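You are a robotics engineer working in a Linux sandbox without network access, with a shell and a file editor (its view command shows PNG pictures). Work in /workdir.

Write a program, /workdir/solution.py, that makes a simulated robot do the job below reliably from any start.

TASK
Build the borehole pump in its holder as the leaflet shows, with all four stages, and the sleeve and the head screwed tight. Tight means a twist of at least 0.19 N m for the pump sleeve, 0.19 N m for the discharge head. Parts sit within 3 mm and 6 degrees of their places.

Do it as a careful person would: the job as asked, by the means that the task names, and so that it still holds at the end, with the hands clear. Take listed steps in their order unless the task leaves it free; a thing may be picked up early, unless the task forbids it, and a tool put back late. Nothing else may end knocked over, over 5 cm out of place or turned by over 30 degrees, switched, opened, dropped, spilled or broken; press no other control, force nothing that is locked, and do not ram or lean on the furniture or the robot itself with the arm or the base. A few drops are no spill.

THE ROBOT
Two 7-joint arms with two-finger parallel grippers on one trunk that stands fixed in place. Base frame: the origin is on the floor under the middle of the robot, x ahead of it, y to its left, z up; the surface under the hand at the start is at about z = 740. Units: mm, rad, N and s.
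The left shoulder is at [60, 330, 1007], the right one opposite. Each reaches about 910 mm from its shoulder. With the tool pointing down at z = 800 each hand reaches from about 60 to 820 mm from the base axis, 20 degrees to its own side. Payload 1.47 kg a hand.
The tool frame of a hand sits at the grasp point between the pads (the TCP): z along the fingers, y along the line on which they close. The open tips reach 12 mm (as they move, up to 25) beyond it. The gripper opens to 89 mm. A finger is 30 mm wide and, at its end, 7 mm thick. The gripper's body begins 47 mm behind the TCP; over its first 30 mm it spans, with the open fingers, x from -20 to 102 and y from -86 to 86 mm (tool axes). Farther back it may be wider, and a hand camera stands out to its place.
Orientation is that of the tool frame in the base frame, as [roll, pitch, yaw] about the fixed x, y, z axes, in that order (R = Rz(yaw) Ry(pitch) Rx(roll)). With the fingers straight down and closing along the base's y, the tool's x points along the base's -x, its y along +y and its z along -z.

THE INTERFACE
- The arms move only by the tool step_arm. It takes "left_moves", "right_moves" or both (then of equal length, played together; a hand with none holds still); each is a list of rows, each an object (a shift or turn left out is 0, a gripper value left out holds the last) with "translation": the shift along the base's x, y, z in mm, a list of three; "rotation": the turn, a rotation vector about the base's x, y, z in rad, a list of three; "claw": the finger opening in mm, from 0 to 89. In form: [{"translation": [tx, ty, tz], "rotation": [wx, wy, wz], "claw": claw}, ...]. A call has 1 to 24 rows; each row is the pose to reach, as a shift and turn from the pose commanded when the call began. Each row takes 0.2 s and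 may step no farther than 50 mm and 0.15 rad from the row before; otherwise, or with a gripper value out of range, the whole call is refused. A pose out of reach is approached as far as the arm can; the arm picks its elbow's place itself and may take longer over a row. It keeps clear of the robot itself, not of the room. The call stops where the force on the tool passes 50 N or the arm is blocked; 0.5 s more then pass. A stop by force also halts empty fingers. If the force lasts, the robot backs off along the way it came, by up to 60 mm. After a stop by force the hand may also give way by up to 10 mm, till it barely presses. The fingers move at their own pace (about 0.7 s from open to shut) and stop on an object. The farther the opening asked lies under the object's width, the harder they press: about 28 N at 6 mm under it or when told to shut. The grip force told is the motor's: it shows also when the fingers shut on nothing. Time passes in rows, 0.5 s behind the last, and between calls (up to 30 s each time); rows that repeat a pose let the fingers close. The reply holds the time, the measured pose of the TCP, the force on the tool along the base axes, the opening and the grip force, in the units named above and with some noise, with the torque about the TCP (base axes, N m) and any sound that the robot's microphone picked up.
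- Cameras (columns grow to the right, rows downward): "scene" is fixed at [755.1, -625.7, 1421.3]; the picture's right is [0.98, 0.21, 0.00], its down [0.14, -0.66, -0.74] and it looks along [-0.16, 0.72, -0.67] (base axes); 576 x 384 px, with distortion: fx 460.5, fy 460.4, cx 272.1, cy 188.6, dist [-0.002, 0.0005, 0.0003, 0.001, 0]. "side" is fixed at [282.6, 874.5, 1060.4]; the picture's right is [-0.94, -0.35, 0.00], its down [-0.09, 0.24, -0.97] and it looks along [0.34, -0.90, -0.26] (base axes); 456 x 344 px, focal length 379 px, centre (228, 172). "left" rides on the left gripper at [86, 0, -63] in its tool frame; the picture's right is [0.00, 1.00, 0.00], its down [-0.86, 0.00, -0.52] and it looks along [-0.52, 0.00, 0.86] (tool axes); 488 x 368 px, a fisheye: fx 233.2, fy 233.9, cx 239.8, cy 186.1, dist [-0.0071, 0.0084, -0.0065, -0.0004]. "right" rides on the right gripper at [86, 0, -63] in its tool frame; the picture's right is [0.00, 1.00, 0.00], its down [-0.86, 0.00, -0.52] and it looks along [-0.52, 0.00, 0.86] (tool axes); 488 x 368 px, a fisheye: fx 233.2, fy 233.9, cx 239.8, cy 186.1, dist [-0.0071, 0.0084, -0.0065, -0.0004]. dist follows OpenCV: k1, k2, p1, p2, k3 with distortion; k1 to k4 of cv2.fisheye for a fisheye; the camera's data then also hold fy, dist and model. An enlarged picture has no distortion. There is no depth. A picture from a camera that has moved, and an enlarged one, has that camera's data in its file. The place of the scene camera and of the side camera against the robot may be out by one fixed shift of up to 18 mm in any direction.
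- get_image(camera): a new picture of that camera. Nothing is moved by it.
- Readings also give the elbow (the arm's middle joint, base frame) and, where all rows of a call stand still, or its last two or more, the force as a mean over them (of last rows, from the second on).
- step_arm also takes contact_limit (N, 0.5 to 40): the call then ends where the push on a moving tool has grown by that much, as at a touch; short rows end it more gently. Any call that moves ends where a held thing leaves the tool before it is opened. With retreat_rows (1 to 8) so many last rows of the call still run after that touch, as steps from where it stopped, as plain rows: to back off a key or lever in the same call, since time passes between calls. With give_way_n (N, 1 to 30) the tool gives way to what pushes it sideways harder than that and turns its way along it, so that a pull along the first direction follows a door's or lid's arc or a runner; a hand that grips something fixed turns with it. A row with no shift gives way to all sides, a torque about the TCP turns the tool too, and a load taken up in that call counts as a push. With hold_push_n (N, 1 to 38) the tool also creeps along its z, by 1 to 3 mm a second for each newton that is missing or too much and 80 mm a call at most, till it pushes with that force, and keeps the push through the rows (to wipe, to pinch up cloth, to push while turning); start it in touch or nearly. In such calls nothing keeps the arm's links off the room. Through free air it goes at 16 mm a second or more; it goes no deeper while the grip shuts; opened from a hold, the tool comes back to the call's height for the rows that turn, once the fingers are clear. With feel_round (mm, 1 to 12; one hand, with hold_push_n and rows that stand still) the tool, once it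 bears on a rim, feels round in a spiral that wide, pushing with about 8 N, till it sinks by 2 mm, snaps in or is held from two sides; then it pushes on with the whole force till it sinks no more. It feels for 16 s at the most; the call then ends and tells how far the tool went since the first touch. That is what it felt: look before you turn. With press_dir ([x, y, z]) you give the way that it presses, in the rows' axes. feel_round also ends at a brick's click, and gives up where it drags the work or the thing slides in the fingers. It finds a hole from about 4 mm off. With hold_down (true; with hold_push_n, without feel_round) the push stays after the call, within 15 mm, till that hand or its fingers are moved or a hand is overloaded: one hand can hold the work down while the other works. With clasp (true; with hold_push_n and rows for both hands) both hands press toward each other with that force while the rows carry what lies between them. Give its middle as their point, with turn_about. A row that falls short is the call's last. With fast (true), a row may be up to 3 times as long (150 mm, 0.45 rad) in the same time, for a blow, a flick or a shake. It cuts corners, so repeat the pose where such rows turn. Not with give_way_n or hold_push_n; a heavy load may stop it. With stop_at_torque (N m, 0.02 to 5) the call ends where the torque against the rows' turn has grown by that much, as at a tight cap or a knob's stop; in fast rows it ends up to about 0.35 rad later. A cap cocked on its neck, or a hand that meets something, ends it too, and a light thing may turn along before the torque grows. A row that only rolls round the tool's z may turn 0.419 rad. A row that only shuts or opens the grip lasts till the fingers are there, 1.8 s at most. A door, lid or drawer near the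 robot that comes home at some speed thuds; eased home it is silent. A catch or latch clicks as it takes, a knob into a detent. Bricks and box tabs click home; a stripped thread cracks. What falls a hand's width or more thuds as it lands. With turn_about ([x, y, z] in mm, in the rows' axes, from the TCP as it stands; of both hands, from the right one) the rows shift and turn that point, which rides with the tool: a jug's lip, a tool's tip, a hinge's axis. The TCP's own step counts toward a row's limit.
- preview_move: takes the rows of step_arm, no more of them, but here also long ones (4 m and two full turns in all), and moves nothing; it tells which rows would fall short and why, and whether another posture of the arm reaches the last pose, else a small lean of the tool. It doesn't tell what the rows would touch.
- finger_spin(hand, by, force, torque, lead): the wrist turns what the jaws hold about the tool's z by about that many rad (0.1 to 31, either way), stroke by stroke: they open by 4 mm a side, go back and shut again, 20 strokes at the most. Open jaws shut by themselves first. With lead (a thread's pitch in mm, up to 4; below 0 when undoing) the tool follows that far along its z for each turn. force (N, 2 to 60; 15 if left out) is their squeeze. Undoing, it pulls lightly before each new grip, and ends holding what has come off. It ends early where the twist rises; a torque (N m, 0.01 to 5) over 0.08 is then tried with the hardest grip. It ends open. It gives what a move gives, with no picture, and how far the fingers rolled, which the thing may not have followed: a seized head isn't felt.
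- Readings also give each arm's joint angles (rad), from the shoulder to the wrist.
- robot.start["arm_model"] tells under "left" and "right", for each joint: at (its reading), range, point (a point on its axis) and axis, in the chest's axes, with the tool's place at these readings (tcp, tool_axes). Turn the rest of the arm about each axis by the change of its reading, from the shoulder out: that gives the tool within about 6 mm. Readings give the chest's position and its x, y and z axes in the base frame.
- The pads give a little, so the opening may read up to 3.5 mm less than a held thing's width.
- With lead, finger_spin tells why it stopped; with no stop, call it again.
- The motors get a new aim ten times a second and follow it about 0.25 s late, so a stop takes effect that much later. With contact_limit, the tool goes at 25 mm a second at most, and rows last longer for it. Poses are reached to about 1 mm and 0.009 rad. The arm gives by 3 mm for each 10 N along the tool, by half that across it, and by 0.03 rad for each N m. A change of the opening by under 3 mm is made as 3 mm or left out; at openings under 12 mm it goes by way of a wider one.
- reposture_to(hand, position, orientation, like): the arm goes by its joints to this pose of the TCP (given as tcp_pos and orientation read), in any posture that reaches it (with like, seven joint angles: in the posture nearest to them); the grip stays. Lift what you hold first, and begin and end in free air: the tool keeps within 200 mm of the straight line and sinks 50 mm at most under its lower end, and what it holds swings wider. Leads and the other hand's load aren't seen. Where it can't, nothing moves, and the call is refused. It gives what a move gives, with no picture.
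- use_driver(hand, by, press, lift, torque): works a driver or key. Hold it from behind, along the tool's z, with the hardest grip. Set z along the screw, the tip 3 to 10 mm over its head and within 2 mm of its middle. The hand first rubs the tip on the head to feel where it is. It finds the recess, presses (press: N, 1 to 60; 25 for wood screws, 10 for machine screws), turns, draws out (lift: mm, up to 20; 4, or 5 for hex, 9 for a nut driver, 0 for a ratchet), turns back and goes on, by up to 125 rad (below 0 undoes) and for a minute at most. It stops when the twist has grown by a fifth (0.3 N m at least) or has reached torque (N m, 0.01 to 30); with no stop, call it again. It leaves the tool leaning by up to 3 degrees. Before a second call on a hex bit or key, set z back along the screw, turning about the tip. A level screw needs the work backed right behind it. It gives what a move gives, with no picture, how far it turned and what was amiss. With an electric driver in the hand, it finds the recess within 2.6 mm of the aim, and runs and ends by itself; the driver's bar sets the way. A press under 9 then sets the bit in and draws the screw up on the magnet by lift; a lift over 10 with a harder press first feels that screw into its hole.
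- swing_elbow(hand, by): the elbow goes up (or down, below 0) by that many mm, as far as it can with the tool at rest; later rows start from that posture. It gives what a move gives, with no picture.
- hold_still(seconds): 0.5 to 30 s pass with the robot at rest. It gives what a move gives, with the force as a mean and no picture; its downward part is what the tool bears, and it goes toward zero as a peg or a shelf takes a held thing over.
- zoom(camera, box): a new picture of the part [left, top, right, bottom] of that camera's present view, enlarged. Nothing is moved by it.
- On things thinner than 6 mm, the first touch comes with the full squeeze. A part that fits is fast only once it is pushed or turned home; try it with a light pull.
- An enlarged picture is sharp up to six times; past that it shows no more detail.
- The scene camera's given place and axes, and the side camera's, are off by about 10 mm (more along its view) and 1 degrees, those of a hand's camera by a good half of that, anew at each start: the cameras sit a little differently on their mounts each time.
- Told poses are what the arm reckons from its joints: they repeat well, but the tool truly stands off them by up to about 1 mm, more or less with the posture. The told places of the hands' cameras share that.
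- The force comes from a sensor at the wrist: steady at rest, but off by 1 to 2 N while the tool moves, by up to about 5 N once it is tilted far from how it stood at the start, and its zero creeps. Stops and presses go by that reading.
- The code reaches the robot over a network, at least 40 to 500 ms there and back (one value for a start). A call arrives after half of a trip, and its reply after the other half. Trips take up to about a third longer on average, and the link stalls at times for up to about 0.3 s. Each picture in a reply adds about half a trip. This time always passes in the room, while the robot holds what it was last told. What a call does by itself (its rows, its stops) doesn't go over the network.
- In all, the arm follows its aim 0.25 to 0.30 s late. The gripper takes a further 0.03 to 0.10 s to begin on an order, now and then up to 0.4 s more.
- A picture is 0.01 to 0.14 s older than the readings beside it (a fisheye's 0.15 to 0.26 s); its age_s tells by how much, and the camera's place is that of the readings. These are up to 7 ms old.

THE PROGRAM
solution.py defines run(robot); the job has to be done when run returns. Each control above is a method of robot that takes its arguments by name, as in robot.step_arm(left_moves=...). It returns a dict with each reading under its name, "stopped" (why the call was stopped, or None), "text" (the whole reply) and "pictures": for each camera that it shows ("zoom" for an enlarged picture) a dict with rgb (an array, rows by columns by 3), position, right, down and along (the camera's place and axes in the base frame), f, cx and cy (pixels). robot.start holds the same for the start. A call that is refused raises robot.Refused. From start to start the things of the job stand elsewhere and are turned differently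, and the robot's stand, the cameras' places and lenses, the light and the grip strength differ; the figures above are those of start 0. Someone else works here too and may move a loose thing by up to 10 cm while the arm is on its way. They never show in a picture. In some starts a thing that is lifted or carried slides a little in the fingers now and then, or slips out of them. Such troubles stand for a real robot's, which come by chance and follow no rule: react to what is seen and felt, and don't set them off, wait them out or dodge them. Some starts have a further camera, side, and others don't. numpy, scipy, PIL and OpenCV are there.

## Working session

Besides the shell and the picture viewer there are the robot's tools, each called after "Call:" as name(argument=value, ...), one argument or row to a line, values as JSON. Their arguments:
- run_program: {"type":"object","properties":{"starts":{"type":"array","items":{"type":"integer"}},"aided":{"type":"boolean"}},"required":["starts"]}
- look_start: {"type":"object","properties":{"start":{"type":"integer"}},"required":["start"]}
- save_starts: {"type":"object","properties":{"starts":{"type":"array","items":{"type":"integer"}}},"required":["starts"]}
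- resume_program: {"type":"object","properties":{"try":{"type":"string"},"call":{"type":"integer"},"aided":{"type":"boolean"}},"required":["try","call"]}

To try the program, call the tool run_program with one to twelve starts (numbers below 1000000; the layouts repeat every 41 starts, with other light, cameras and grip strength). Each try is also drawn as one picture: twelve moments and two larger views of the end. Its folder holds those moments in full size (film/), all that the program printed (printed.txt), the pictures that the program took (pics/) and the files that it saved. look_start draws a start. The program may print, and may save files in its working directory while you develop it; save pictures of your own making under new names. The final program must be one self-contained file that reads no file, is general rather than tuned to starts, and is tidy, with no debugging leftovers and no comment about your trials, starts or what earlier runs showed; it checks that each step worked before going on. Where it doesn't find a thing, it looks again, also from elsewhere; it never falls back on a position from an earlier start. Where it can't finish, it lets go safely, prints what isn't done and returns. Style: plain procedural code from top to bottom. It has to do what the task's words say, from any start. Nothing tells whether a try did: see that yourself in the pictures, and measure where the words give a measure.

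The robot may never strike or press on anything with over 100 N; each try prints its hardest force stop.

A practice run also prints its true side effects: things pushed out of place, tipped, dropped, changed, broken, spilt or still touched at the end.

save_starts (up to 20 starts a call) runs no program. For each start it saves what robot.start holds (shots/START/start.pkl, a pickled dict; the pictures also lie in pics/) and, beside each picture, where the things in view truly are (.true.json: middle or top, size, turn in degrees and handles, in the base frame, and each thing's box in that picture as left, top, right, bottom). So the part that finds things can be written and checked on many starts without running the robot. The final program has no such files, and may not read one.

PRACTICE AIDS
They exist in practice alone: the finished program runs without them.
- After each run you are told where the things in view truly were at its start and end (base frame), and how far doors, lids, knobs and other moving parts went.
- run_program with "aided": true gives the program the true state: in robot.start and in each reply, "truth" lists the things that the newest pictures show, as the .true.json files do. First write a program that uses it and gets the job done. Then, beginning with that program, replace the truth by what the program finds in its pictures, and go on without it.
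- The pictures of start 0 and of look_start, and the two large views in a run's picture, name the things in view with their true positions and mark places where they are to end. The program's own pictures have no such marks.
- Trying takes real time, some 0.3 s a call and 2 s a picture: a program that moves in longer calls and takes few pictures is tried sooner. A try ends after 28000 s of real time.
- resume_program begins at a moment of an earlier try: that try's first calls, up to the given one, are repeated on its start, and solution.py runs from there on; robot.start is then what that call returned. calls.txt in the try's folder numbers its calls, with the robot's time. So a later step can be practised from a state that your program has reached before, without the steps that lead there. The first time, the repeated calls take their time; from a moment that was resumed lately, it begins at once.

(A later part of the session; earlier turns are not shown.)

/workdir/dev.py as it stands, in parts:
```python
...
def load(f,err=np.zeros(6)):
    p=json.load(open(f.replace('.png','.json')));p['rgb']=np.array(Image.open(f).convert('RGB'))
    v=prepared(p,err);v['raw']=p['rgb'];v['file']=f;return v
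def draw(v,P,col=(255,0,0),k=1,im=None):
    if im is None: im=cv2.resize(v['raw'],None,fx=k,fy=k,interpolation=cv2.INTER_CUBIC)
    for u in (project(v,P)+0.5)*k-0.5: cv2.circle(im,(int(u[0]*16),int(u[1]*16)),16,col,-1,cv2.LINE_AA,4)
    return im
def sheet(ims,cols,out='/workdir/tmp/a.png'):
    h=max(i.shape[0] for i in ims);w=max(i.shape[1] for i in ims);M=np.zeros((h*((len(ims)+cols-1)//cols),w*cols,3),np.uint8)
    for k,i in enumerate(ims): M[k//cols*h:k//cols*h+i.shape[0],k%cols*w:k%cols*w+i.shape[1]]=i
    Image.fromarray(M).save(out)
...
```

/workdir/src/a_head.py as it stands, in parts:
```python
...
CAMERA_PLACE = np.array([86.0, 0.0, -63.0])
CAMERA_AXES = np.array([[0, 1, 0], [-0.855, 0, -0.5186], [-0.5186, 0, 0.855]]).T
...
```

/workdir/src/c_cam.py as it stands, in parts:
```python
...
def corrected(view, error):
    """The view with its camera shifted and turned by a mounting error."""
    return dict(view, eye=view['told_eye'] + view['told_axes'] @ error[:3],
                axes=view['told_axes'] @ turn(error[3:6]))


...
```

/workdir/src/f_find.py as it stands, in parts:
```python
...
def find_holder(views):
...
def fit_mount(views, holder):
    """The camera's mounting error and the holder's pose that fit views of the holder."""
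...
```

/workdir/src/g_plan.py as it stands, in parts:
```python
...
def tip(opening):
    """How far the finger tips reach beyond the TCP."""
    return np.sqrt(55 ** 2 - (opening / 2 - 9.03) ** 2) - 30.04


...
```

Call:
run_program(
  starts=[44,47,50,51],
)

```text
start 44: the program ran to its end; ended at 582 s after 309 calls; force stops 0; side effects: none; picture: runs/028_start44/film.png
truly, at the start (base frame, mm): inlet body middle [498.0, 360.0, 813.0], turned 167.0 degrees; inlet screen middle [643.0, 252.0, 752.0], turned 135.0 degrees; stage impeller middle [524.0, 251.0, 749.0], turned -144.0 degrees; stage diffuser middle [498.0, 92.0, 750.0], turned 159.0 degrees; stage impeller middle [576.0, 367.0, 749.0], turned -98.0 degrees; stage diffuser middle [711.0, -137.0, 750.0], turned 145.0 degrees; stage impeller middle [282.0, 317.0, 749.0], turned -149.0 degrees; stage diffuser middle [471.0, -207.0, 750.0], turned -16.0 degrees; stage impeller middle [416.0, 91.0, 749.0], turned 100.0 degrees; stage diffuser middle [534.0, -129.0, 750.0], turned 18.0 degrees; bearing spider middle [721.0, 344.0, 748.0], turned 87.0 degrees; flanged shaft bush middle [683.0, 542.0, 752.0], turned 142.0 degrees; valve seat middle [579.0, -238.0, 749.0], turned -95.0 degrees; valve poppet middle [530.0, -45.0, 754.0], turned -80.0 degrees; pump sleeve middle [656.0, 23.0, 769.0], turned -27.0 degrees; discharge head middle [774.0, -38.0, 762.0], turned 167.0 degrees
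truly, at the end (base frame, mm): inlet body middle [571.0, 129.0, 821.0], turned 90.0 degrees; inlet screen middle [571.0, 129.0, 770.0], turned -138.0 degrees; stage impeller middle [571.0, 129.0, 803.0], turned -30.0 degrees; stage diffuser middle [570.0, 130.0, 864.0], turned -126.0 degrees; stage impeller middle [571.0, 129.0, 823.0], turned -30.0 degrees; stage diffuser middle [571.0, 129.0, 844.0], turned -110.0 degrees; stage impeller middle [570.0, 129.0, 863.0], turned -89.0 degrees; stage diffuser middle [571.0, 129.0, 824.0], turned 120.0 degrees; stage impeller middle [571.0, 129.0, 843.0], turned -148.0 degrees; stage diffuser middle [571.0, 129.0, 804.0], turned 136.0 degrees; bearing spider middle [571.0, 129.0, 882.0], turned 164.0 degrees; flanged shaft bush middle [570.0, 129.0, 886.0], turned -147.0 degrees; valve seat middle [571.0, 130.0, 899.0], turned 9.0 degrees; valve poppet middle [571.0, 130.0, 915.0], turned 41.0 degrees; pump sleeve middle [656.0, 23.0, 769.0], turned -27.0 degrees; discharge head middle [774.0, -38.0, 762.0], turned 167.0 degrees
 yaw impeller 41.25 0.95 0.74
323 axis diffuser [ 0.31 -0.57] 0.63
330 lower impeller False 1.2 [-0.36  0.39  1.2 ] [-1.3, 0.0, -0.5]
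335 seated impeller 2.0 0.7 0.7 0.43
335 plan (0.65, 'right')
347 locate diffuser 0.8 [-0.  -1.8  0. ]
355 grip diffuser 50.3 [0.87 0.08 0.08] 14.9
362 held diffuser [-0.52 -0.06 -0.14  0.  ] [ 0.75 -0.17 -2.33  0.01] [0.64 0.83]
362 axis impeller [2.42 0.28] 0.82
370 lower diffuser False 2.55 [0.36 0.52 2.55] [-1.1, -1.1, 2.8]
374 seated diffuser -2.0 0.53 0.53 0.53
374 plan (0.65, 'right')
382 locate impeller 0.71 [ 1.2 -1.8  0. ]
389 grip impeller 38.8 [ 0.54 -0.02  0.59] 14.9
396 held impeller [-1.18  0.16 -0.31  0.  ] [ 1.14  0.16 -1.92 -0.03] [0.63 0.71]
396 yaw impeller 29.79 0.97 0.74
396 axis diffuser [ 3.44 -0.23] 0.8
402 lower impeller False 2.36 [-0.71  0.58  2.36] [-2.1, 1.2, 2.6]
407 seated impeller 2.0 0.65 0.65 0.57
407 plan (1.9291319857422222, 'right')
415 locate diffuser 0.79 [ 0.6 -1.2  0. ]
422 grip diffuser 50.8 [ 0.76  0.1  -0.05] 35.52
431 held diffuser [0.59 0.43 0.43 0.  ] [ 0.2   0.81 -1.04 -0.07] [0.45 0.75]
431 axis impeller [1.84 0.11] 0.81
438 lower diffuser False 0.42 [-0.5  -0.51  0.42] [-0.8, -0.7, 0.5]
442 seated diffuser -4.0 0.73 0.73 0.64
442 plan (0.0, 'left')
454 locate spider 0.74 [-1.2 -1.2  0. ]
461 grip spider 48.8 [ 0.81 -0.04  1.21] 0.0
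469 held spider [-0.62 -0.12 -0.    0.  ] [-0.84 -0.15  0.16  0.  ] [0.67 0.66]
469 axis diffuser [-0.29  0.45] 0.79
475 lower spider False 0.6 [-0.31 -0.32  0.6 ] [-0.4, -0.2, -0.6]
479 seated spider -2.0 0.8 0.8 0.49
479 plan (0.0, 'left')
487 locate bush 0.73 [-1.2  1.2  0. ]
494 grip bush 17.7 [0.27 0.34 0.34] 0.0
502 held bush [-0.45  0.15 -0.    0.  ] [-1.21  0.13  0.39  0.02] [0.75 0.78]
502 axis spider [ 0.64 -0.05] 0.8
507 lower bush False 0.6 [0.27 0.06 0.6 ] [-1.5, -0.7, 0.1]
511 seated bush -1.0 0.77 0.77 0.37
511 plan (0.65, 'right')
521 locate seat 0.82 [-0.  -1.2  0. ]
528 grip seat 48.5 [ 0.37 -0.22  0.14] 14.9
536 held seat [-0.4   0.13 -0.11  0.  ] [ 1.76  0.27 -2.47 -0.01] [0.8  0.92]
536 axis bush [2.24 0.79] 0.97
542 lower seat False 2.55 [0.46 0.53 2.55] [-0.5, -0.9, 2.8]
546 seated seat -1.0 0.87 0.87 0.75
546 plan (0.0, 'left')
556 locate poppet 0.88 [-0.6  0.6  0. ]
563 grip poppet 12.1 [ 0.07  0.39 -0.18] 0.0
572 held poppet [-0.1   0.81 -0.    0.  ] [ 0.4   0.75  0.14 -0.03] [0.88 0.87]
572 axis seat [ 0.29 -0.13] 0.91
576 lower poppet False 0.5 [ 0.3  -0.05  0.5 ] [-0.4, -0.1, -0.5]
581 seated poppet 1.0 0.91 0.91 0.73

start 47: the program ran to its end; ended at 488 s after 314 calls; force stops 0; side effects: none; picture: runs/028_start47/film.png
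truly, at the start (base frame, mm): inlet body middle [467.0, 274.0, 813.0], turned 158.0 degrees; inlet screen middle [419.0, 171.0, 752.0], turned 151.0 degrees; stage impeller middle [644.0, 352.0, 749.0], turned -152.0 degrees; stage diffuser middle [464.0, -137.0, 750.0], turned 63.0 degrees; stage impeller middle [520.0, 461.0, 749.0], turned -80.0 degrees; stage diffuser middle [500.0, -43.0, 750.0], turned 46.0 degrees; stage impeller middle [367.0, 82.0, 749.0], turned 163.0 degrees; stage diffuser middle [456.0, -247.0, 750.0], turned -143.0 degrees; stage impeller middle [652.0, 126.0, 749.0], turned 64.0 degrees; stage diffuser middle [542.0, -198.0, 750.0], turned -98.0 degrees; bearing spider middle [612.0, 249.0, 748.0], turned 117.0 degrees; flanged shaft bush middle [543.0, 286.0, 752.0], turned -10.0 degrees; valve seat middle [628.0, -272.0, 749.0], turned 91.0 degrees; valve poppet middle [405.0, -57.0, 754.0], turned -18.0 degrees; pump sleeve middle [663.0, 14.0, 769.0], turned 124.0 degrees; discharge head middle [791.0, -85.0, 762.0], turned 140.0 degrees
truly, at the end (base frame, mm): inlet body middle [570.0, 79.0, 821.0], turned 90.0 degrees; inlet screen middle [570.0, 79.0, 770.0], turned -123.0 degrees; stage impeller middle [570.0, 79.0, 843.0], turned -91.0 degrees; stage diffuser middle [571.0, 79.0, 804.0], turned -171.0 degrees; stage impeller middle [570.0, 79.0, 803.0], turned -32.0 degrees; stage diffuser middle [570.0, 79.0, 824.0], turned 148.0 degrees; stage impeller middle [570.0, 79.0, 863.0], turned -90.0 degrees; stage diffuser middle [571.0, 79.0, 864.0], turned 153.0 degrees; stage impeller middle [570.0, 79.0, 823.0], turned 30.0 degrees; stage diffuser middle [569.0, 79.0, 844.0], turned 21.0 degrees; bearing spider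 middle [571.0, 79.0, 882.0], turned -169.0 degrees; flanged shaft bush middle [570.0, 79.0, 886.0], turned 62.0 degrees; valve seat middle [571.0, 79.0, 899.0], turned -136.0 degrees; valve poppet middle [571.0, 78.0, 915.0], turned 104.0 degrees; pump sleeve middle [663.0, 14.0, 769.0], turned 124.0 degrees; discharge head middle [791.0, -85.0, 762.0], turned 140.0 degrees
user 0.72 [-0.  -1.2  0. ]
293 grip diffuser 50.3 [ 0.04 -0.45 -0.39] 0.0
299 held diffuser [-1.29  1.64  0.    0.  ] [-1.25  2.3  -0.91  0.04] [0.68 0.75]
299 axis impeller [ 3.49 -0.93] 0.74
305 lower diffuser False 1.15 [-0.79 -0.32  1.15] [-0.5, -0.5, 0.3]
309 seated diffuser 0.0 0.48 0.48 0.33
309 plan (0.0, 'right')
317 locate impeller 0.76 [-0.  -4.8  0. ]
323 grip impeller 40.2 [-0.61  0.11  0.15] 0.0
330 held impeller [-0.92  0.93 -0.    0.  ] [-4.45  1.51  2.41 -0.03] [0.41 0.58]
330 yaw impeller 55.0 0.53 0.46
330 axis diffuser [ 2.78 -2.08] 0.76
335 lower impeller True 34.66 [-0.28 -0.32 34.66] [-1.5, -0.5, 1.4]
338 held impeller [0.57 0.25 0.01 0.  ] [ 4.51  1.23 -4.3  -0.02] [0.55 0.72]
338 yaw impeller 48.13 0.96 0.75
338 axis diffuser [ 2.23 -1.25] 0.76
343 lower impeller False 2.17 [ 0.18 -0.29  2.17] [0.6, 1.5, 3.1]
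347 seated impeller 1.0 0.69 0.69 0.4
347 plan (0.05781770910408662, 'right')
353 locate diffuser 0.74 [3.  0.6 0. ]
358 grip diffuser 49.1 [ 0.05 -0.31  0.41] 0.0
365 held diffuser [0.63 1.89 0.02 0.  ] [ 0.86  2.52 -0.77  0.04] [0.78 0.78]
365 axis impeller [ 3.36 -1.94] 0.85
371 lower diffuser False 1.5 [-0.53  0.35  1.5 ] [-2.2, -0.9, 2.3]
374 seated diffuser 0.0 0.43 0.43 0.4
374 plan (0.0, 'left')
384 locate spider 0.84 [2.4 0.6 0. ]
390 grip spider 49.5 [-0.28 -0.07  1.01] 0.0
396 held spider [-0.47  1.18  0.    0.  ] [-0.97  1.15  0.6  -0.  ] [0.66 0.7 ]
396 axis diffuser [ 0.35 -0.59] 0.78
400 lower spider False 0.9 [-0.14  0.4   0.9 ] [1.1, -0.2, 0.0]
403 seated spider -2.0 0.81 0.81 0.54
403 plan (0.0, 'left')
410 locate bush 0.81 [ 0.6 -0.   0. ]
415 grip bush 17.9 [ 0.52 -0.01  0.14] 0.0
422 held bush [-0.3   0.28  0.    0.  ] [-1.49  0.24  0.79  0.02] [0.68 0.72]
422 axis spider [ 0.07 -0.58] 0.77
426 lower bush False 0.3 [-0.12  0.29  0.3 ] [1.1, -0.4, 0.4]
429 seated bush 1.0 0.77 0.77 0.45
429 plan (0.0, 'right')
438 locate seat 0.8 [-1.8  0.6  0. ]
443 grip seat 48.4 [ 0.23 -0.13  0.07] 0.0
450 held seat [-1.71  1.57 -0.    0.  ] [ 0.86  2.12 -2.2  -0.01] [0.82 0.82]
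450 axis bush [ 3.74 -1.72] 0.93
454 lower seat False 0.6 [-0.09  0.25  0.6 ] [-1.4, -0.6, -0.4]
457 seated seat 1.0 0.54 0.54 0.36
457 plan (0.0, 'left')
469 locate poppet 0.94 [-1.8 -3.6  0. ]
474 grip poppet 12.1 [0.68 0.21 0.42] 0.0
481 held poppet [-1.15  0.78 -0.    0.  ] [-1.92  0.76  0.48  0.02] [0.83 0.83]
481 axis seat [ 0.58 -0.8 ] 0.93
484 lower poppet False 1.1 [-0.25 -0.19  1.1 ] [1.0, 0.2, 0.3]
487 seated poppet 2.0 0.92 0.92 0.85

start 50: the program ran to its end; ended at 218 s after 121 calls; force stops 0; side effects: none; picture: runs/028_start50/film.png
truly, at the start (base frame, mm): inlet body middle [668.0, 186.0, 813.0], turned 99.0 degrees; inlet screen middle [540.0, 311.0, 752.0], turned -167.0 degrees; stage impeller middle [464.0, 408.0, 749.0], turned -35.0 degrees; stage diffuser middle [400.0, -67.0, 750.0], turned -147.0 degrees; stage impeller middle [521.0, 221.0, 749.0], turned -174.0 degrees; stage diffuser middle [384.0, 46.0, 750.0], turned 86.0 degrees; stage impeller middle [472.0, 150.0, 749.0], turned 78.0 degrees; stage diffuser middle [627.0, -108.0, 750.0], turned -150.0 degrees; stage impeller middle [299.0, 247.0, 749.0], turned -37.0 degrees; stage diffuser middle [784.0, -168.0, 750.0], turned -130.0 degrees; bearing spider middle [603.0, 418.0, 748.0], turned 31.0 degrees; flanged shaft bush middle [683.0, 391.0, 752.0], turned -175.0 degrees; valve seat middle [354.0, -176.0, 749.0], turned 60.0 degrees; valve poppet middle [614.0, -264.0, 754.0], turned 15.0 degrees; pump sleeve middle [813.0, -35.0, 769.0], turned -97.0 degrees; discharge head middle [598.0, -16.0, 762.0], turned -44.0 degrees
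truly, at the end (base frame, mm): inlet body middle [570.0, 79.0, 821.0], turned 90.0 degrees; inlet screen middle [571.0, 79.0, 770.0], turned -93.0 degrees; stage impeller middle [464.0, 408.0, 749.0], turned -35.0 degrees; stage diffuser middle [400.0, -67.0, 750.0], turned -147.0 degrees; stage impeller middle [570.0, 79.0, 803.0], turned -89.0 degrees; stage diffuser middle [384.0, 46.0, 750.0], turned 86.0 degrees; stage impeller middle [472.0, 150.0, 749.0], turned 78.0 degrees; stage diffuser middle [571.0, 79.0, 804.0], turned -26.0 degrees; stage impeller middle [299.0, 247.0, 749.0], turned -37.0 degrees; stage diffuser middle [784.0, -168.0, 750.0], turned -130.0 degrees; bearing spider middle [603.0, 418.0, 748.0], turned 31.0 degrees; flanged shaft bush middle [683.0, 391.0, 752.0], turned -175.0 degrees; valve seat middle [354.0, -176.0, 749.0], turned 60.0 degrees; valve poppet middle [614.0, -264.0, 754.0], turned 15.0 degrees; pump sleeve middle [813.0, -35.0, 769.0], turned -97.0 degrees; discharge head middle [598.0, -16.0, 762.0], turned -44.0 degrees
39 fingers right 50.0 [444.6, -21.3, 1049.8] [3.141, -0.3, 0.674]
44 mount right [ -1.46  -0.95 -10.86  -0.     0.01   0.  ] [570.72  78.07 740.  ] 0.83
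58 fingers left 50.0 [425.0, 149.7, 1049.9] [3.14, -0.3, -0.459]
62 mount left [-0.73  3.67  4.23 -0.    0.   -0.  ] [569.35  79.69 740.  ] 0.85
62 [('impeller', 0.89), ('seat', 0.89), ('screen', 0.87), ('poppet', 0.85), ('diffuser', 0.84), ('impeller', 0.84), ('impeller', 0.84), ('diffuser', 0.83), ('body', 0.82), ('diffuser', 0.82), ('head', 0.81), ('diffuser', 0.81), ('impeller', 0.77), ('spider', 0.77), ('sleeve', 0.71), ('bush', 0.84)]
75 locate body 0.69 [ 1.8 -1.2  0. ]
75 yaw body 99.69 1.72 0.67
75 plan (0.0, 'left')
84 locate body 0.7 [-1.2  3.   0. ]
90 grip body 10.0 [ 0.44 -0.29  0.19] 0.0
95 held body [-0.83 -0.53  0.    0.  ] [-1.33 -0.52 -0.67  0.01] [0.61 0.63]
95 axis holder [0.6  0.47] 0.89
102 lower body False 0.3 [0.09 0.43 0.3 ] [-0.4, 0.2, -2.9]
106 seated body 0.0 0.75 0.75 0.57
106 plan (0.0, 'left')
114 locate screen 0.62 [-0.   1.2  0. ]
121 grip screen 57.6 [ 0.07 -0.4   0.5 ] 0.0
129 held screen [-0.44  0.16  0.    0.  ] [ 0.4   0.14 -1.37  0.  ] [0.63 0.63]
129 axis body [-0.43 -0.1 ] 0.83
137 lower screen False -0.29 [-0.69  0.32 -0.29] [0.3, -0.4, -0.2]
141 seated screen 6.0 0.58 0.54 0.57
141 plan (0.0, 'left')
152 locate impeller 0.86 [0.6 1.2 0. ]
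160 grip impeller 39.6 [ 0.14 -0.07  0.05] 0.0
167 held impeller [-2.09 -0.22 -0.01  0.  ] [-1.72 -0.21 -0.36 -0.  ] [0.73 0.73]
167 yaw impeller 8.02 0.96 0.74
167 axis body [-0.7  -0.16] 0.75
174 lower impeller False 0.6 [-0.57  0.37  0.6 ] [-0.7, 1.3, 0.0]
178 seated impeller 4.0 0.68 0.67 0.51
178 plan (0.0, 'right')
192 locate diffuser 0.73 [-0.  -1.8  0. ]
198 grip diffuser 48.8 [-0.38  0.21  0.11] 0.0
206 held diffuser [-0.65  0.45  0.    0.  ] [-0.38  0.47 -1.13  0.03] [0.7  0.76]
206 axis impeller [3.92 0.39] 0.44
213 lower diffuser False 0.7 [-0.61  0.08  0.7 ] [-0.4, 0.2, 0.0]
217 seated diffuser -5.0 0.51 0.43 0.43
217 TROUBLE the diffuser is not seen on its seat

start 51: the program ran to its end; ended at 113 s after 80 calls; force stops 0; side effects: bh inlet is still touched; picture: runs/028_start51/film.png
truly, at the start (base frame, mm): inlet body middle [690.0, -84.0, 813.0], turned -26.0 degrees; inlet screen middle [423.0, 318.0, 752.0], turned -78.0 degrees; stage impeller middle [664.0, 51.0, 749.0], turned 10.0 degrees; stage diffuser middle [397.0, 72.0, 750.0], turned 82.0 degrees; stage impeller middle [609.0, 275.0, 749.0], turned -127.0 degrees; stage diffuser middle [537.0, -214.0, 750.0], turned -131.0 degrees; stage impeller middle [553.0, 127.0, 749.0], turned -168.0 degrees; stage diffuser middle [652.0, -297.0, 750.0], turned 101.0 degrees; stage impeller middle [681.0, 426.0, 749.0], turned 143.0 degrees; stage diffuser middle [807.0, -134.0, 750.0], turned -136.0 degrees; bearing spider middle [521.0, 267.0, 748.0], turned 163.0 degrees; flanged shaft bush middle [374.0, 200.0, 752.0], turned -20.0 degrees; valve seat middle [386.0, -115.0, 749.0], turned -74.0 degrees; valve poppet middle [611.0, -129.0, 754.0], turned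 167.0 degrees; pump sleeve middle [453.0, -400.0, 769.0], turned -136.0 degrees; discharge head middle [777.0, -298.0, 762.0], turned -154.0 degrees
truly, at the end (base frame, mm): inlet body middle [569.0, 28.0, 832.0], turned 90.0 degrees; inlet screen middle [423.0, 318.0, 752.0], turned -78.0 degrees; stage impeller middle [664.0, 51.0, 749.0], turned 10.0 degrees; stage diffuser middle [397.0, 72.0, 750.0], turned 82.0 degrees; stage impeller middle [609.0, 275.0, 749.0], turned -127.0 degrees; stage diffuser middle [537.0, -214.0, 750.0], turned -131.0 degrees; stage impeller middle [553.0, 127.0, 749.0], turned -168.0 degrees; stage diffuser middle [652.0, -297.0, 750.0], turned 101.0 degrees; stage impeller middle [681.0, 426.0, 749.0], turned 143.0 degrees; stage diffuser middle [807.0, -134.0, 750.0], turned -136.0 degrees; bearing spider middle [521.0, 267.0, 748.0], turned 163.0 degrees; flanged shaft bush middle [374.0, 200.0, 752.0], turned -20.0 degrees; valve seat middle [386.0, -115.0, 749.0], turned -74.0 degrees; valve poppet middle [611.0, -129.0, 754.0], turned 167.0 degrees; pump sleeve middle [453.0, -400.0, 769.0], turned -136.0 degrees; discharge head middle [777.0, -298.0, 762.0], turned -154.0 degrees
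29 fingers right 49.9 [436.7, -65.2, 1049.9] [-3.14, -0.302, 0.611]
33 mount right [  1.87  -0.84 -12.92  -0.01   0.    -0.01] [570.7   29.65 740.  ] 0.76
46 fingers left 49.9 [430.4, 112.2, 1050.3] [3.14, -0.299, -0.529]
50 mount left [-1.16  1.35 -4.1  -0.   -0.01  0.02] [568.66  30.04 740.  ] 0.88
50 [('impeller', 0.93), ('impeller', 0.9), ('impeller', 0.89), ('poppet', 0.86), ('impeller', 0.86), ('seat', 0.84), ('screen', 0.84), ('diffuser', 0.84), ('spider', 0.83), ('diffuser', 0.82), ('diffuser', 0.81), ('diffuser', 0.78), ('head', 0.75), ('bush', 0.81), ('sleeve', 0.59), ('body', 0.52)]
61 locate body 0.74 [-0.6 -1.8  0. ]
61 yaw body 153.55 1.76 0.7
61 plan (0.0, 'right')
72 locate body 0.8 [2.4 2.4 0. ]
77 grip body 9.9 [ 0.07 -0.36 -0.31] 0.0
83 held body [-0.67 -0.18  0.    0.  ] [-0.06 -0.25 -1.51  0.  ] [0.66 0.65]
83 axis holder [1.92 1.19] 0.85
88 lower body True 3.5 [0.14 0.28 3.5 ] [0.1, -0.6, -4.0]
90 held body [0.26 0.28 0.   0.  ] [ 1.2   0.14 -1.9  -0.  ] [0.67 0.63]
90 axis holder [1.49 1.4 ] 0.84
95 lower body True 19.5 [ 0.15  0.13 19.5 ] [0.1, 0.0, -1.2]
97 held body [0.   0.28 0.   0.  ] [ 1.38  0.06 16.53  0.05] [0.16 0.73]
97 axis holder [3.01 2.13] 0.83
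103 lower body True 3.53 [-0.43 -0.26  3.53] [-0.2, -0.4, -2.1]
106 held body [-0.1  -0.61  0.01  0.  ] [-0.35 -0.64  1.46 -0.  ] [0.52 0.54]
106 axis holder [0.27 1.06] 0.85
111 lower body False 3.53 [0.7  1.01 3.53] [-0.1, 0.3, 1.2]
112 TROUBLE the body does not go onto its seat
```

```bash
cd /workdir; cat >> dev.py <<'E'
def calsets(pattern):
    out=[]
    for d in sorted(glob.glob(pattern)):
        fs=sorted(glob.glob(d+'/pics/*zoom.png'))
        if len(fs)<18: continue
        V=[load(f) for f in fs[:18]];h=find_holder(V[:8])
        for hand,o in (('right',8),('left',13)):
            out.append(dict(name=d[-7:]+hand,views=[V[o],V[o+1],V[o+2],V[o+4]],fingers=V[o+3],holder=h))
    return out
E
cat > t7.py <<'E'
from dev import *
C=calsets('runs/028*')
ims=[]
for c in C[:6]:
    m,h,q=fit_mount(c['views'],c['holder']);v=corrected(c['fingers'],m)
    R=v['told_axes']@CAMERA_AXES.T;tcp=v['told_eye']-R@CAMERA_PLACE
    u=np.linspace(0,1,8)[:,None];t=tip(50);P=[]
    for s in (1,-1):
        for a,b in (((-15,25,t),(15,25,t)),((-15,25,t),(-15,25,t-30)),((15,32,t),(15,32,t-15)),((15,25,t),(15,32,t))):
            P.append((np.array(a)+u*(np.array(b)-a))*[1,s,1])
    v['raw']=np.uint8(255*(v['raw']/255)**0.6)
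    ims.append(draw(v,np.vstack(P)@R.T+tcp,k=1.3))
sheet(ims,3)
E
python3 t7.py
```

```text
(no output)
```

View /workdir/tmp/a.png

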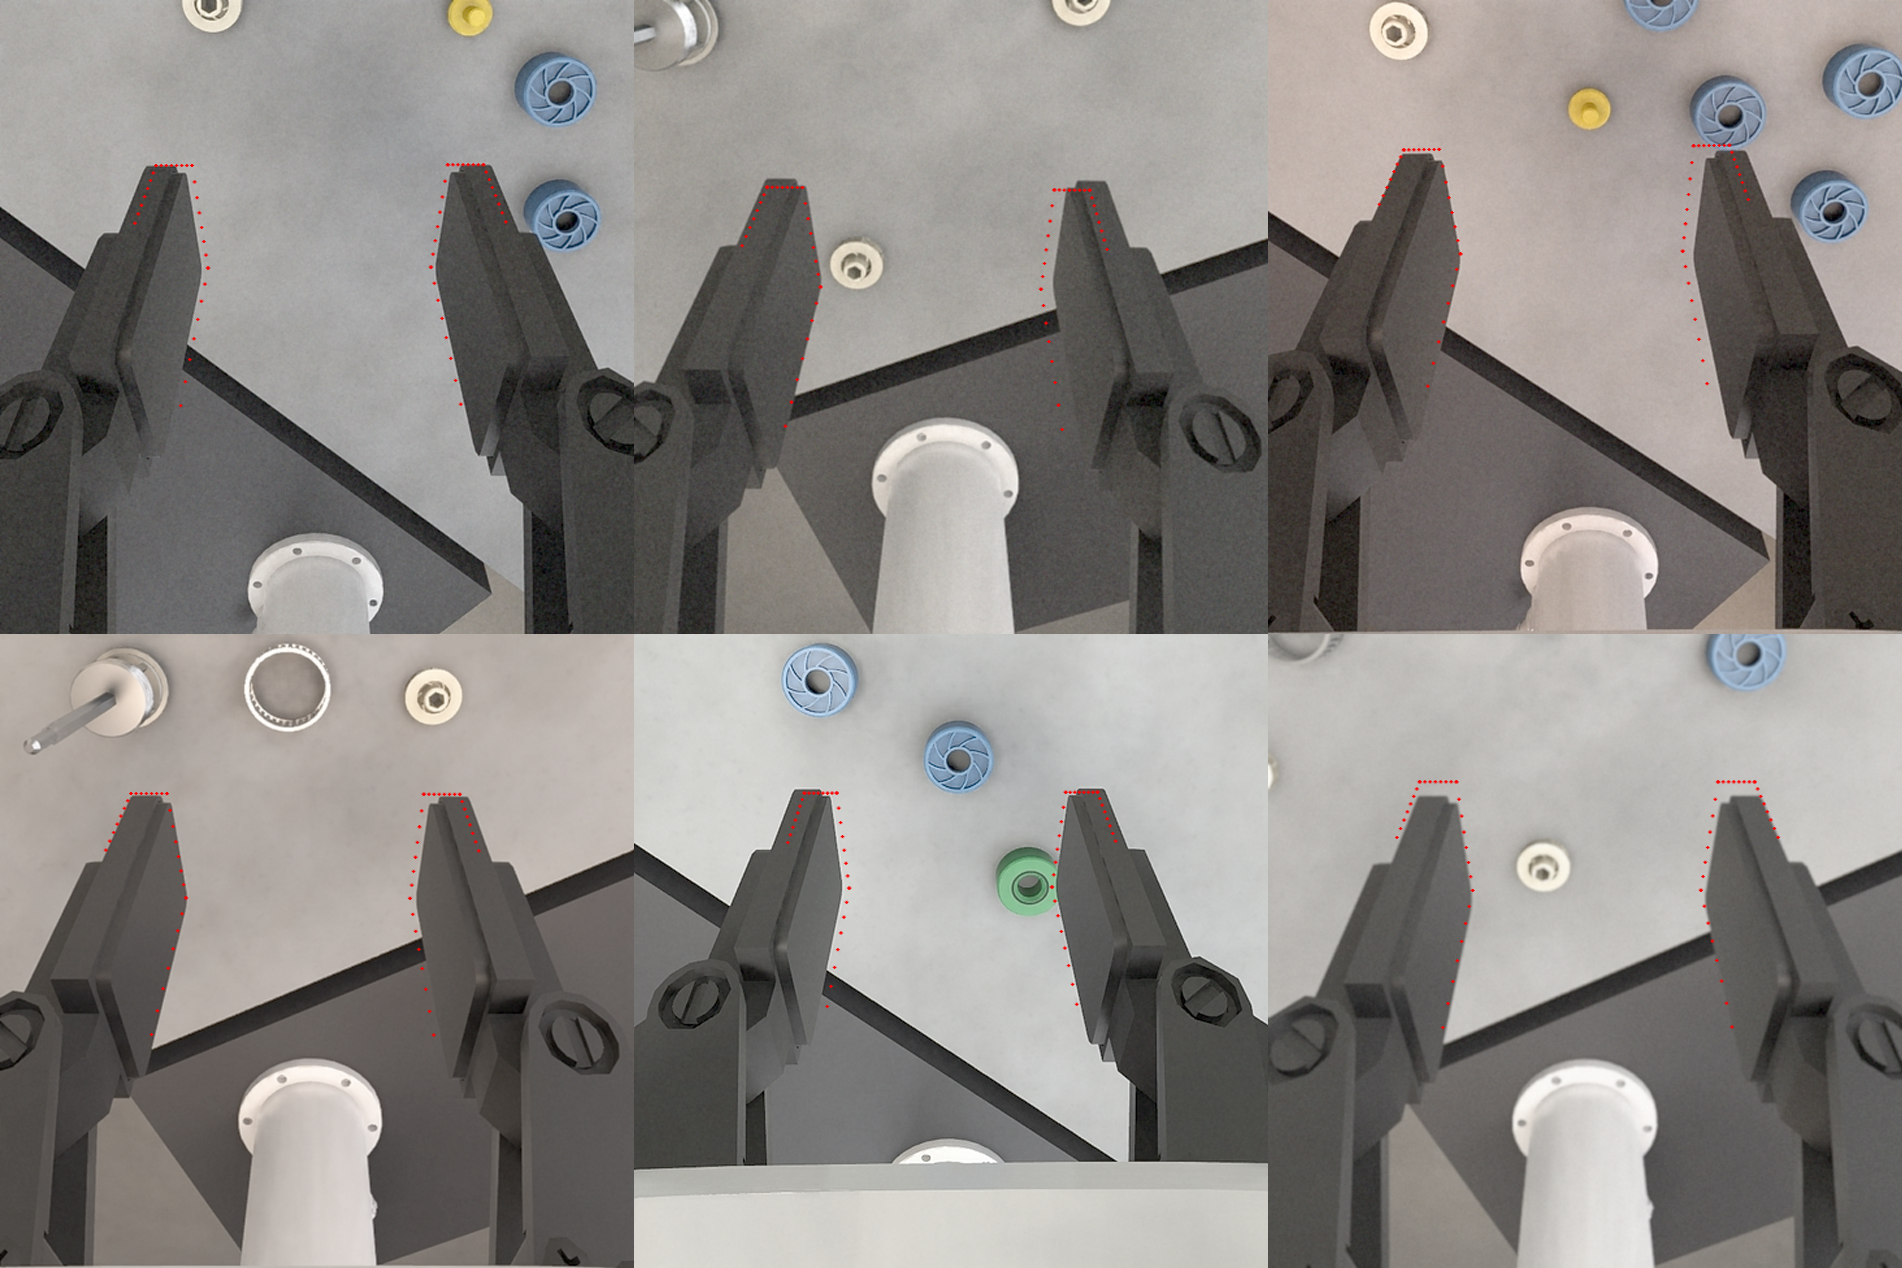

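```bash
cd /workdir && ls && cat mk.sh && cat src/a_head.py src/b_arm.py src/c_cam.py
```

```text
__pycache__
cal0.py
cam.py
dev.py
e.py
last.sh
lib0.py
mk.sh
mont.py
pics
prof.py
runs
shots
solution.py
src
start0
stats.py
t1.py
t2.py
t3.py
t4.py
t5.py
t6.py
t7.py
tmp
#!/bin/bash
cd /workdir; cat src/[a-l]_*.py src/${1:-z_main.py} > solution.py; python3 -m pyflakes solution.py 2>/dev/null || python3 -m py_compile solution.py; wc -l solution.py
"""Builds the borehole pump in its holder, in the order of the leaflet. Units: mm, rad, N."""
from types import SimpleNamespace

import cv2
import numpy as np
from scipy.optimize import least_squares
from scipy.spatial.transform import Rotation

HANDS = ('left', 'right')
SIDE = {'left': 1, 'right': -1}
TABLE = 740.0
TRAVEL = TABLE + 270
UP = np.array([0.0, 0.0, 1.0])
DOWN = np.diag([-1.0, 1.0, -1.0])
CAMERA_PLACE = np.array([86.0, 0.0, -63.0])
CAMERA_AXES = np.array([[0, 1, 0], [-0.855, 0, -0.5186], [-0.5186, 0, 0.855]]).T

S = SimpleNamespace()


class Trouble(Exception):
    """A step went wrong; the text tells how."""


# ---------------------------------------------------------------- arms

def call(name, **args):
    reply = getattr(S.robot, name)(**args)
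    if 'left_tcp_pos' in reply:
        S.now = reply
    return reply


def pose(hand):
    return (np.array(S.now[hand + '_tcp_pos']),
            Rotation.from_euler('xyz', S.now[hand + '_orientation']).as_matrix())


def turn(vector):
    return Rotation.from_rotvec(vector).as_matrix()


def heading(yaw):
    return np.array([np.cos(yaw), np.sin(yaw), 0.0])


def aim(yaw, tilt=0.0, roll=0.0):
    """Tool axes. The camera looks toward yaw; a tilt lifts the camera, a roll lifts one finger."""
    return turn([0, 0, yaw]) @ turn([roll, 0, 0]) @ turn([0, tilt, 0]) @ DOWN


def shoulder(hand):
    return S.chest + S.arms[hand]['point'][0]


def bearing(hand, place):
    way = np.asarray(place)[:2] - shoulder(hand)[:2]
    return np.arctan2(way[1], way[0])


def chain(hand, joints):
    """Tool poses, joint axes and points on them for rows of joint angles."""
    arm = S.arms[hand]
    rot, shift = np.tile(np.eye(3), (len(joints), 1, 1)), np.tile(S.chest, (len(joints), 1))
    axes, points = [], []
    for k in range(7):
        axes.append(rot @ arm['axis'][k])
        points.append(rot @ arm['point'][k] + shift)
        step = turn(axes[k] * (joints[:, k, None] - arm['at'][k]))
        rot = step @ rot
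        shift = np.einsum('nij,nj->ni', step, shift - points[k]) + points[k]
    return (rot @ arm['tcp'] + shift, rot @ np.transpose(arm['tool_axes']),
            np.stack(axes, 1), np.stack(points, 1))


def posture(hand, places, rots):
    """Elbow-up joint angles for tool poses, and how strained each is (infinite: out of reach)."""
    places, rots = np.reshape(places, (-1, 3)), np.reshape(rots, (-1, 3, 3))
    wrist = places - 247 * rots[:, :, 2] - shoulder(hand)
    toward = np.arctan2(wrist[:, 1], wrist[:, 0])
    joints = np.tile([0, 0.3, 0, 1.5, 0, 1.2, 0], (len(places), 1))
    joints[:, 0] = -SIDE[hand] * toward
    yaw = np.arctan2(-rots[:, 0, 1], rots[:, 1, 1])
    joints[:, 6] = SIDE[hand] * ((yaw - toward) % (2 * np.pi) - np.pi)
    free = [0, 1, 3, 4, 5, 6]
    for _ in range(25):
        tcp, rot, axes, points = chain(hand, joints)
        miss = np.hstack([(places - tcp) / 300,
                          Rotation.from_matrix(rots @ rot.transpose(0, 2, 1)).as_rotvec()])
        jac = np.concatenate([np.cross(axes, tcp[:, None] - points) / 300, axes], 2)[:, free]
        step = np.linalg.solve(jac @ jac.transpose(0, 2, 1) + 0.002 * np.eye(6),
                               jac @ miss[..., None])[..., 0]
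        joints[:, free] += step / np.maximum(1, np.abs(step).max(1, keepdims=True) / 0.4)
    low, high = np.transpose(S.arms[hand]['range'])
    room = np.minimum(joints - low, high - joints).min(1)
    strain = (np.maximum(0, 0.95 - joints[:, 3]) * 4 + np.maximum(0, 0.5 - joints[:, 5]) * 3
              + np.maximum(0, np.abs(joints[:, 6]) - 1.8) + np.maximum(0, np.abs(joints[:, 4]) - 1))
    reached = (np.linalg.norm(miss, axis=1) < 0.005) & (room > 0.3) & (joints[:, 3] > 0.42)
    return joints, np.where(reached, strain, np.inf)


def line(hand, place, rot=None, claw=None, touch=None):
    """Moves the tool straight to a pose. Returns True if the move was stopped on the way."""
    for _ in range(4):
        here, now = pose(hand)
        shift = np.asarray(place) - here
        spin = Rotation.from_matrix((now if rot is None else rot) @ now.T).as_rotvec()
        count = int(max(np.linalg.norm(shift) / (5 if touch else 40), np.linalg.norm(spin) / 0.12)) + 1
        rows = [{'translation': (shift * i / count).tolist(), 'rotation': (spin * i / count).tolist()}
                for i in range(1, min(count, 23) + 1)]
        if claw is not None:
            rows = [dict(row, claw=float(claw)) for row in rows]
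        limit = {'contact_limit': touch} if touch else {}
        if call('step_arm', **{hand + '_moves': rows + rows[-1:]}, **limit)['stopped']:
            return True
        if count <= 23:
            break
    return False


def arrived(hand, place, within=3.0):
    return np.linalg.norm(pose(hand)[0] - place) < within


def fingers(hand, opening):
    call('step_arm', **{hand + '_moves': [{'claw': float(np.clip(opening, 0, 89))}] * 2})
    return S.now[hand + '_grip_width']


def over(hand, place, rot, height):
    """The point at travel height over a place, drawn in to where the arm has room, and its posture."""
    points = shoulder(hand) + np.linspace(1, 0.6, 11)[:, None] * (place - shoulder(hand))
    points[:, 2] = max(height, place[2])
    joints, strain = posture(hand, points, [rot] * 11)
    best = np.argmin(np.maximum(strain, 0.3) + 0.1 * np.arange(11))
    return points[best], joints[best]


def travel(hand, place, rot, claw=None, height=TRAVEL):
    """Takes the tool up, across and down to a pose in free air; the other arm makes way."""
    other = HANDS[hand == 'left']
    if not np.allclose(place, parking(hand)):
        park(other)
    here, now = pose(hand)
    if here[2] < height - 5:
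        line(hand, over(hand, here, now, height)[0])
    top, joints = over(hand, place, rot, height)
    try:
        call('reposture_to', hand=hand, position=top.tolist(),
             orientation=Rotation.from_matrix(rot).as_euler('xyz').tolist(), like=joints.tolist())
    except S.robot.Refused:
        line(hand, top, rot)
    if claw is not None or not arrived(hand, place):
        line(hand, place, rot, claw)
    if not arrived(hand, place, 5):
        raise Trouble(f'the {hand} hand does not reach its aim')


def parking(hand):
    return shoulder(hand) + [280, 130 * SIDE[hand], 30]


def park(hand):
    if not arrived(hand, parking(hand), 10):
        travel(hand, parking(hand), aim(np.pi))


# ---------------------------------------------------------------- pictures

def corrected(view, error):
    """The view with its camera shifted and turned by a mounting error."""
    return dict(view, eye=view['told_eye'] + view['told_axes'] @ error[:3],
                axes=view['told_axes'] @ turn(error[3:6]))


def project(view, points):
    local = (points - view['eye']) @ view['axes']
    return local[..., :2] * (view['f'] / np.maximum(local[..., 2:], 1.0)) + view['centre']


def look(hand, target, radius):
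    """An enlarged picture of a ball round the target from the hand's camera."""
    tcp, rot = pose(hand)
    lens = S.robot.start['pictures'][hand]
    camera = corrected({'told_eye': tcp + rot @ CAMERA_PLACE, 'told_axes': rot @ CAMERA_AXES},
                       S.mount[hand])
    local = (target - camera['eye']) @ camera['axes']
    off = max(np.hypot(*local[:2]), 1e-6)
    middle = local[:2] / off * np.arctan2(off, local[2]) * lens['f'] + [lens['cx'], lens['cy']]
    half = lens['f'] * np.arctan(radius / np.linalg.norm(local))
    middle = np.clip(middle, half, np.array(lens['rgb'].shape[1::-1]) - half)
    box = [int(v) for v in (*(middle - half), *(middle + half))]
    return prepared(call('zoom', camera=hand, box=box)['pictures']['zoom'], S.mount[hand])


def edge_field(rgb):
    """Edges as complex numbers: the size tells how clear they are, the angle is their doubled way."""
    level = np.log(rgb + 25)
    across, down = cv2.Sobel(level, -1, 1, 0) / 8, cv2.Sobel(level, -1, 0, 1) / 8
    power = (across ** 2 + down ** 2).sum(2) + 0.03 ** 2
    return ((down ** 2 - across ** 2).sum(2) - 2j * (across * down).sum(2)) / power


def prepared(picture, error):
    """A view: the camera, the smoothed picture, its edges and the colour of the table in it."""
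    rgb = cv2.GaussianBlur(np.asarray(picture['rgb'], np.float32), (0, 0), 0.9)
    u, _, vt = np.linalg.svd(np.transpose([picture['right'], picture['down'], picture['along']]))
    return corrected({'told_eye': np.array(picture['position']), 'told_axes': u @ vt,
                      'f': picture['f'], 'centre': np.array([picture['cx'], picture['cy']]),
                      'rgb': rgb, 'edges': edge_field(rgb), 'free': np.ones(rgb.shape[:2], np.float32),
                      'grey': np.median(rgb[::4, ::4], (0, 1))}, error)


def viewpoint(target, rot, slant, distance):
    """Where the tool stands for its camera to see the target, slant away from the tool's axis."""
    return target - rot @ (CAMERA_PLACE + distance * np.array([-np.sin(slant), 0, np.cos(slant)]))
```

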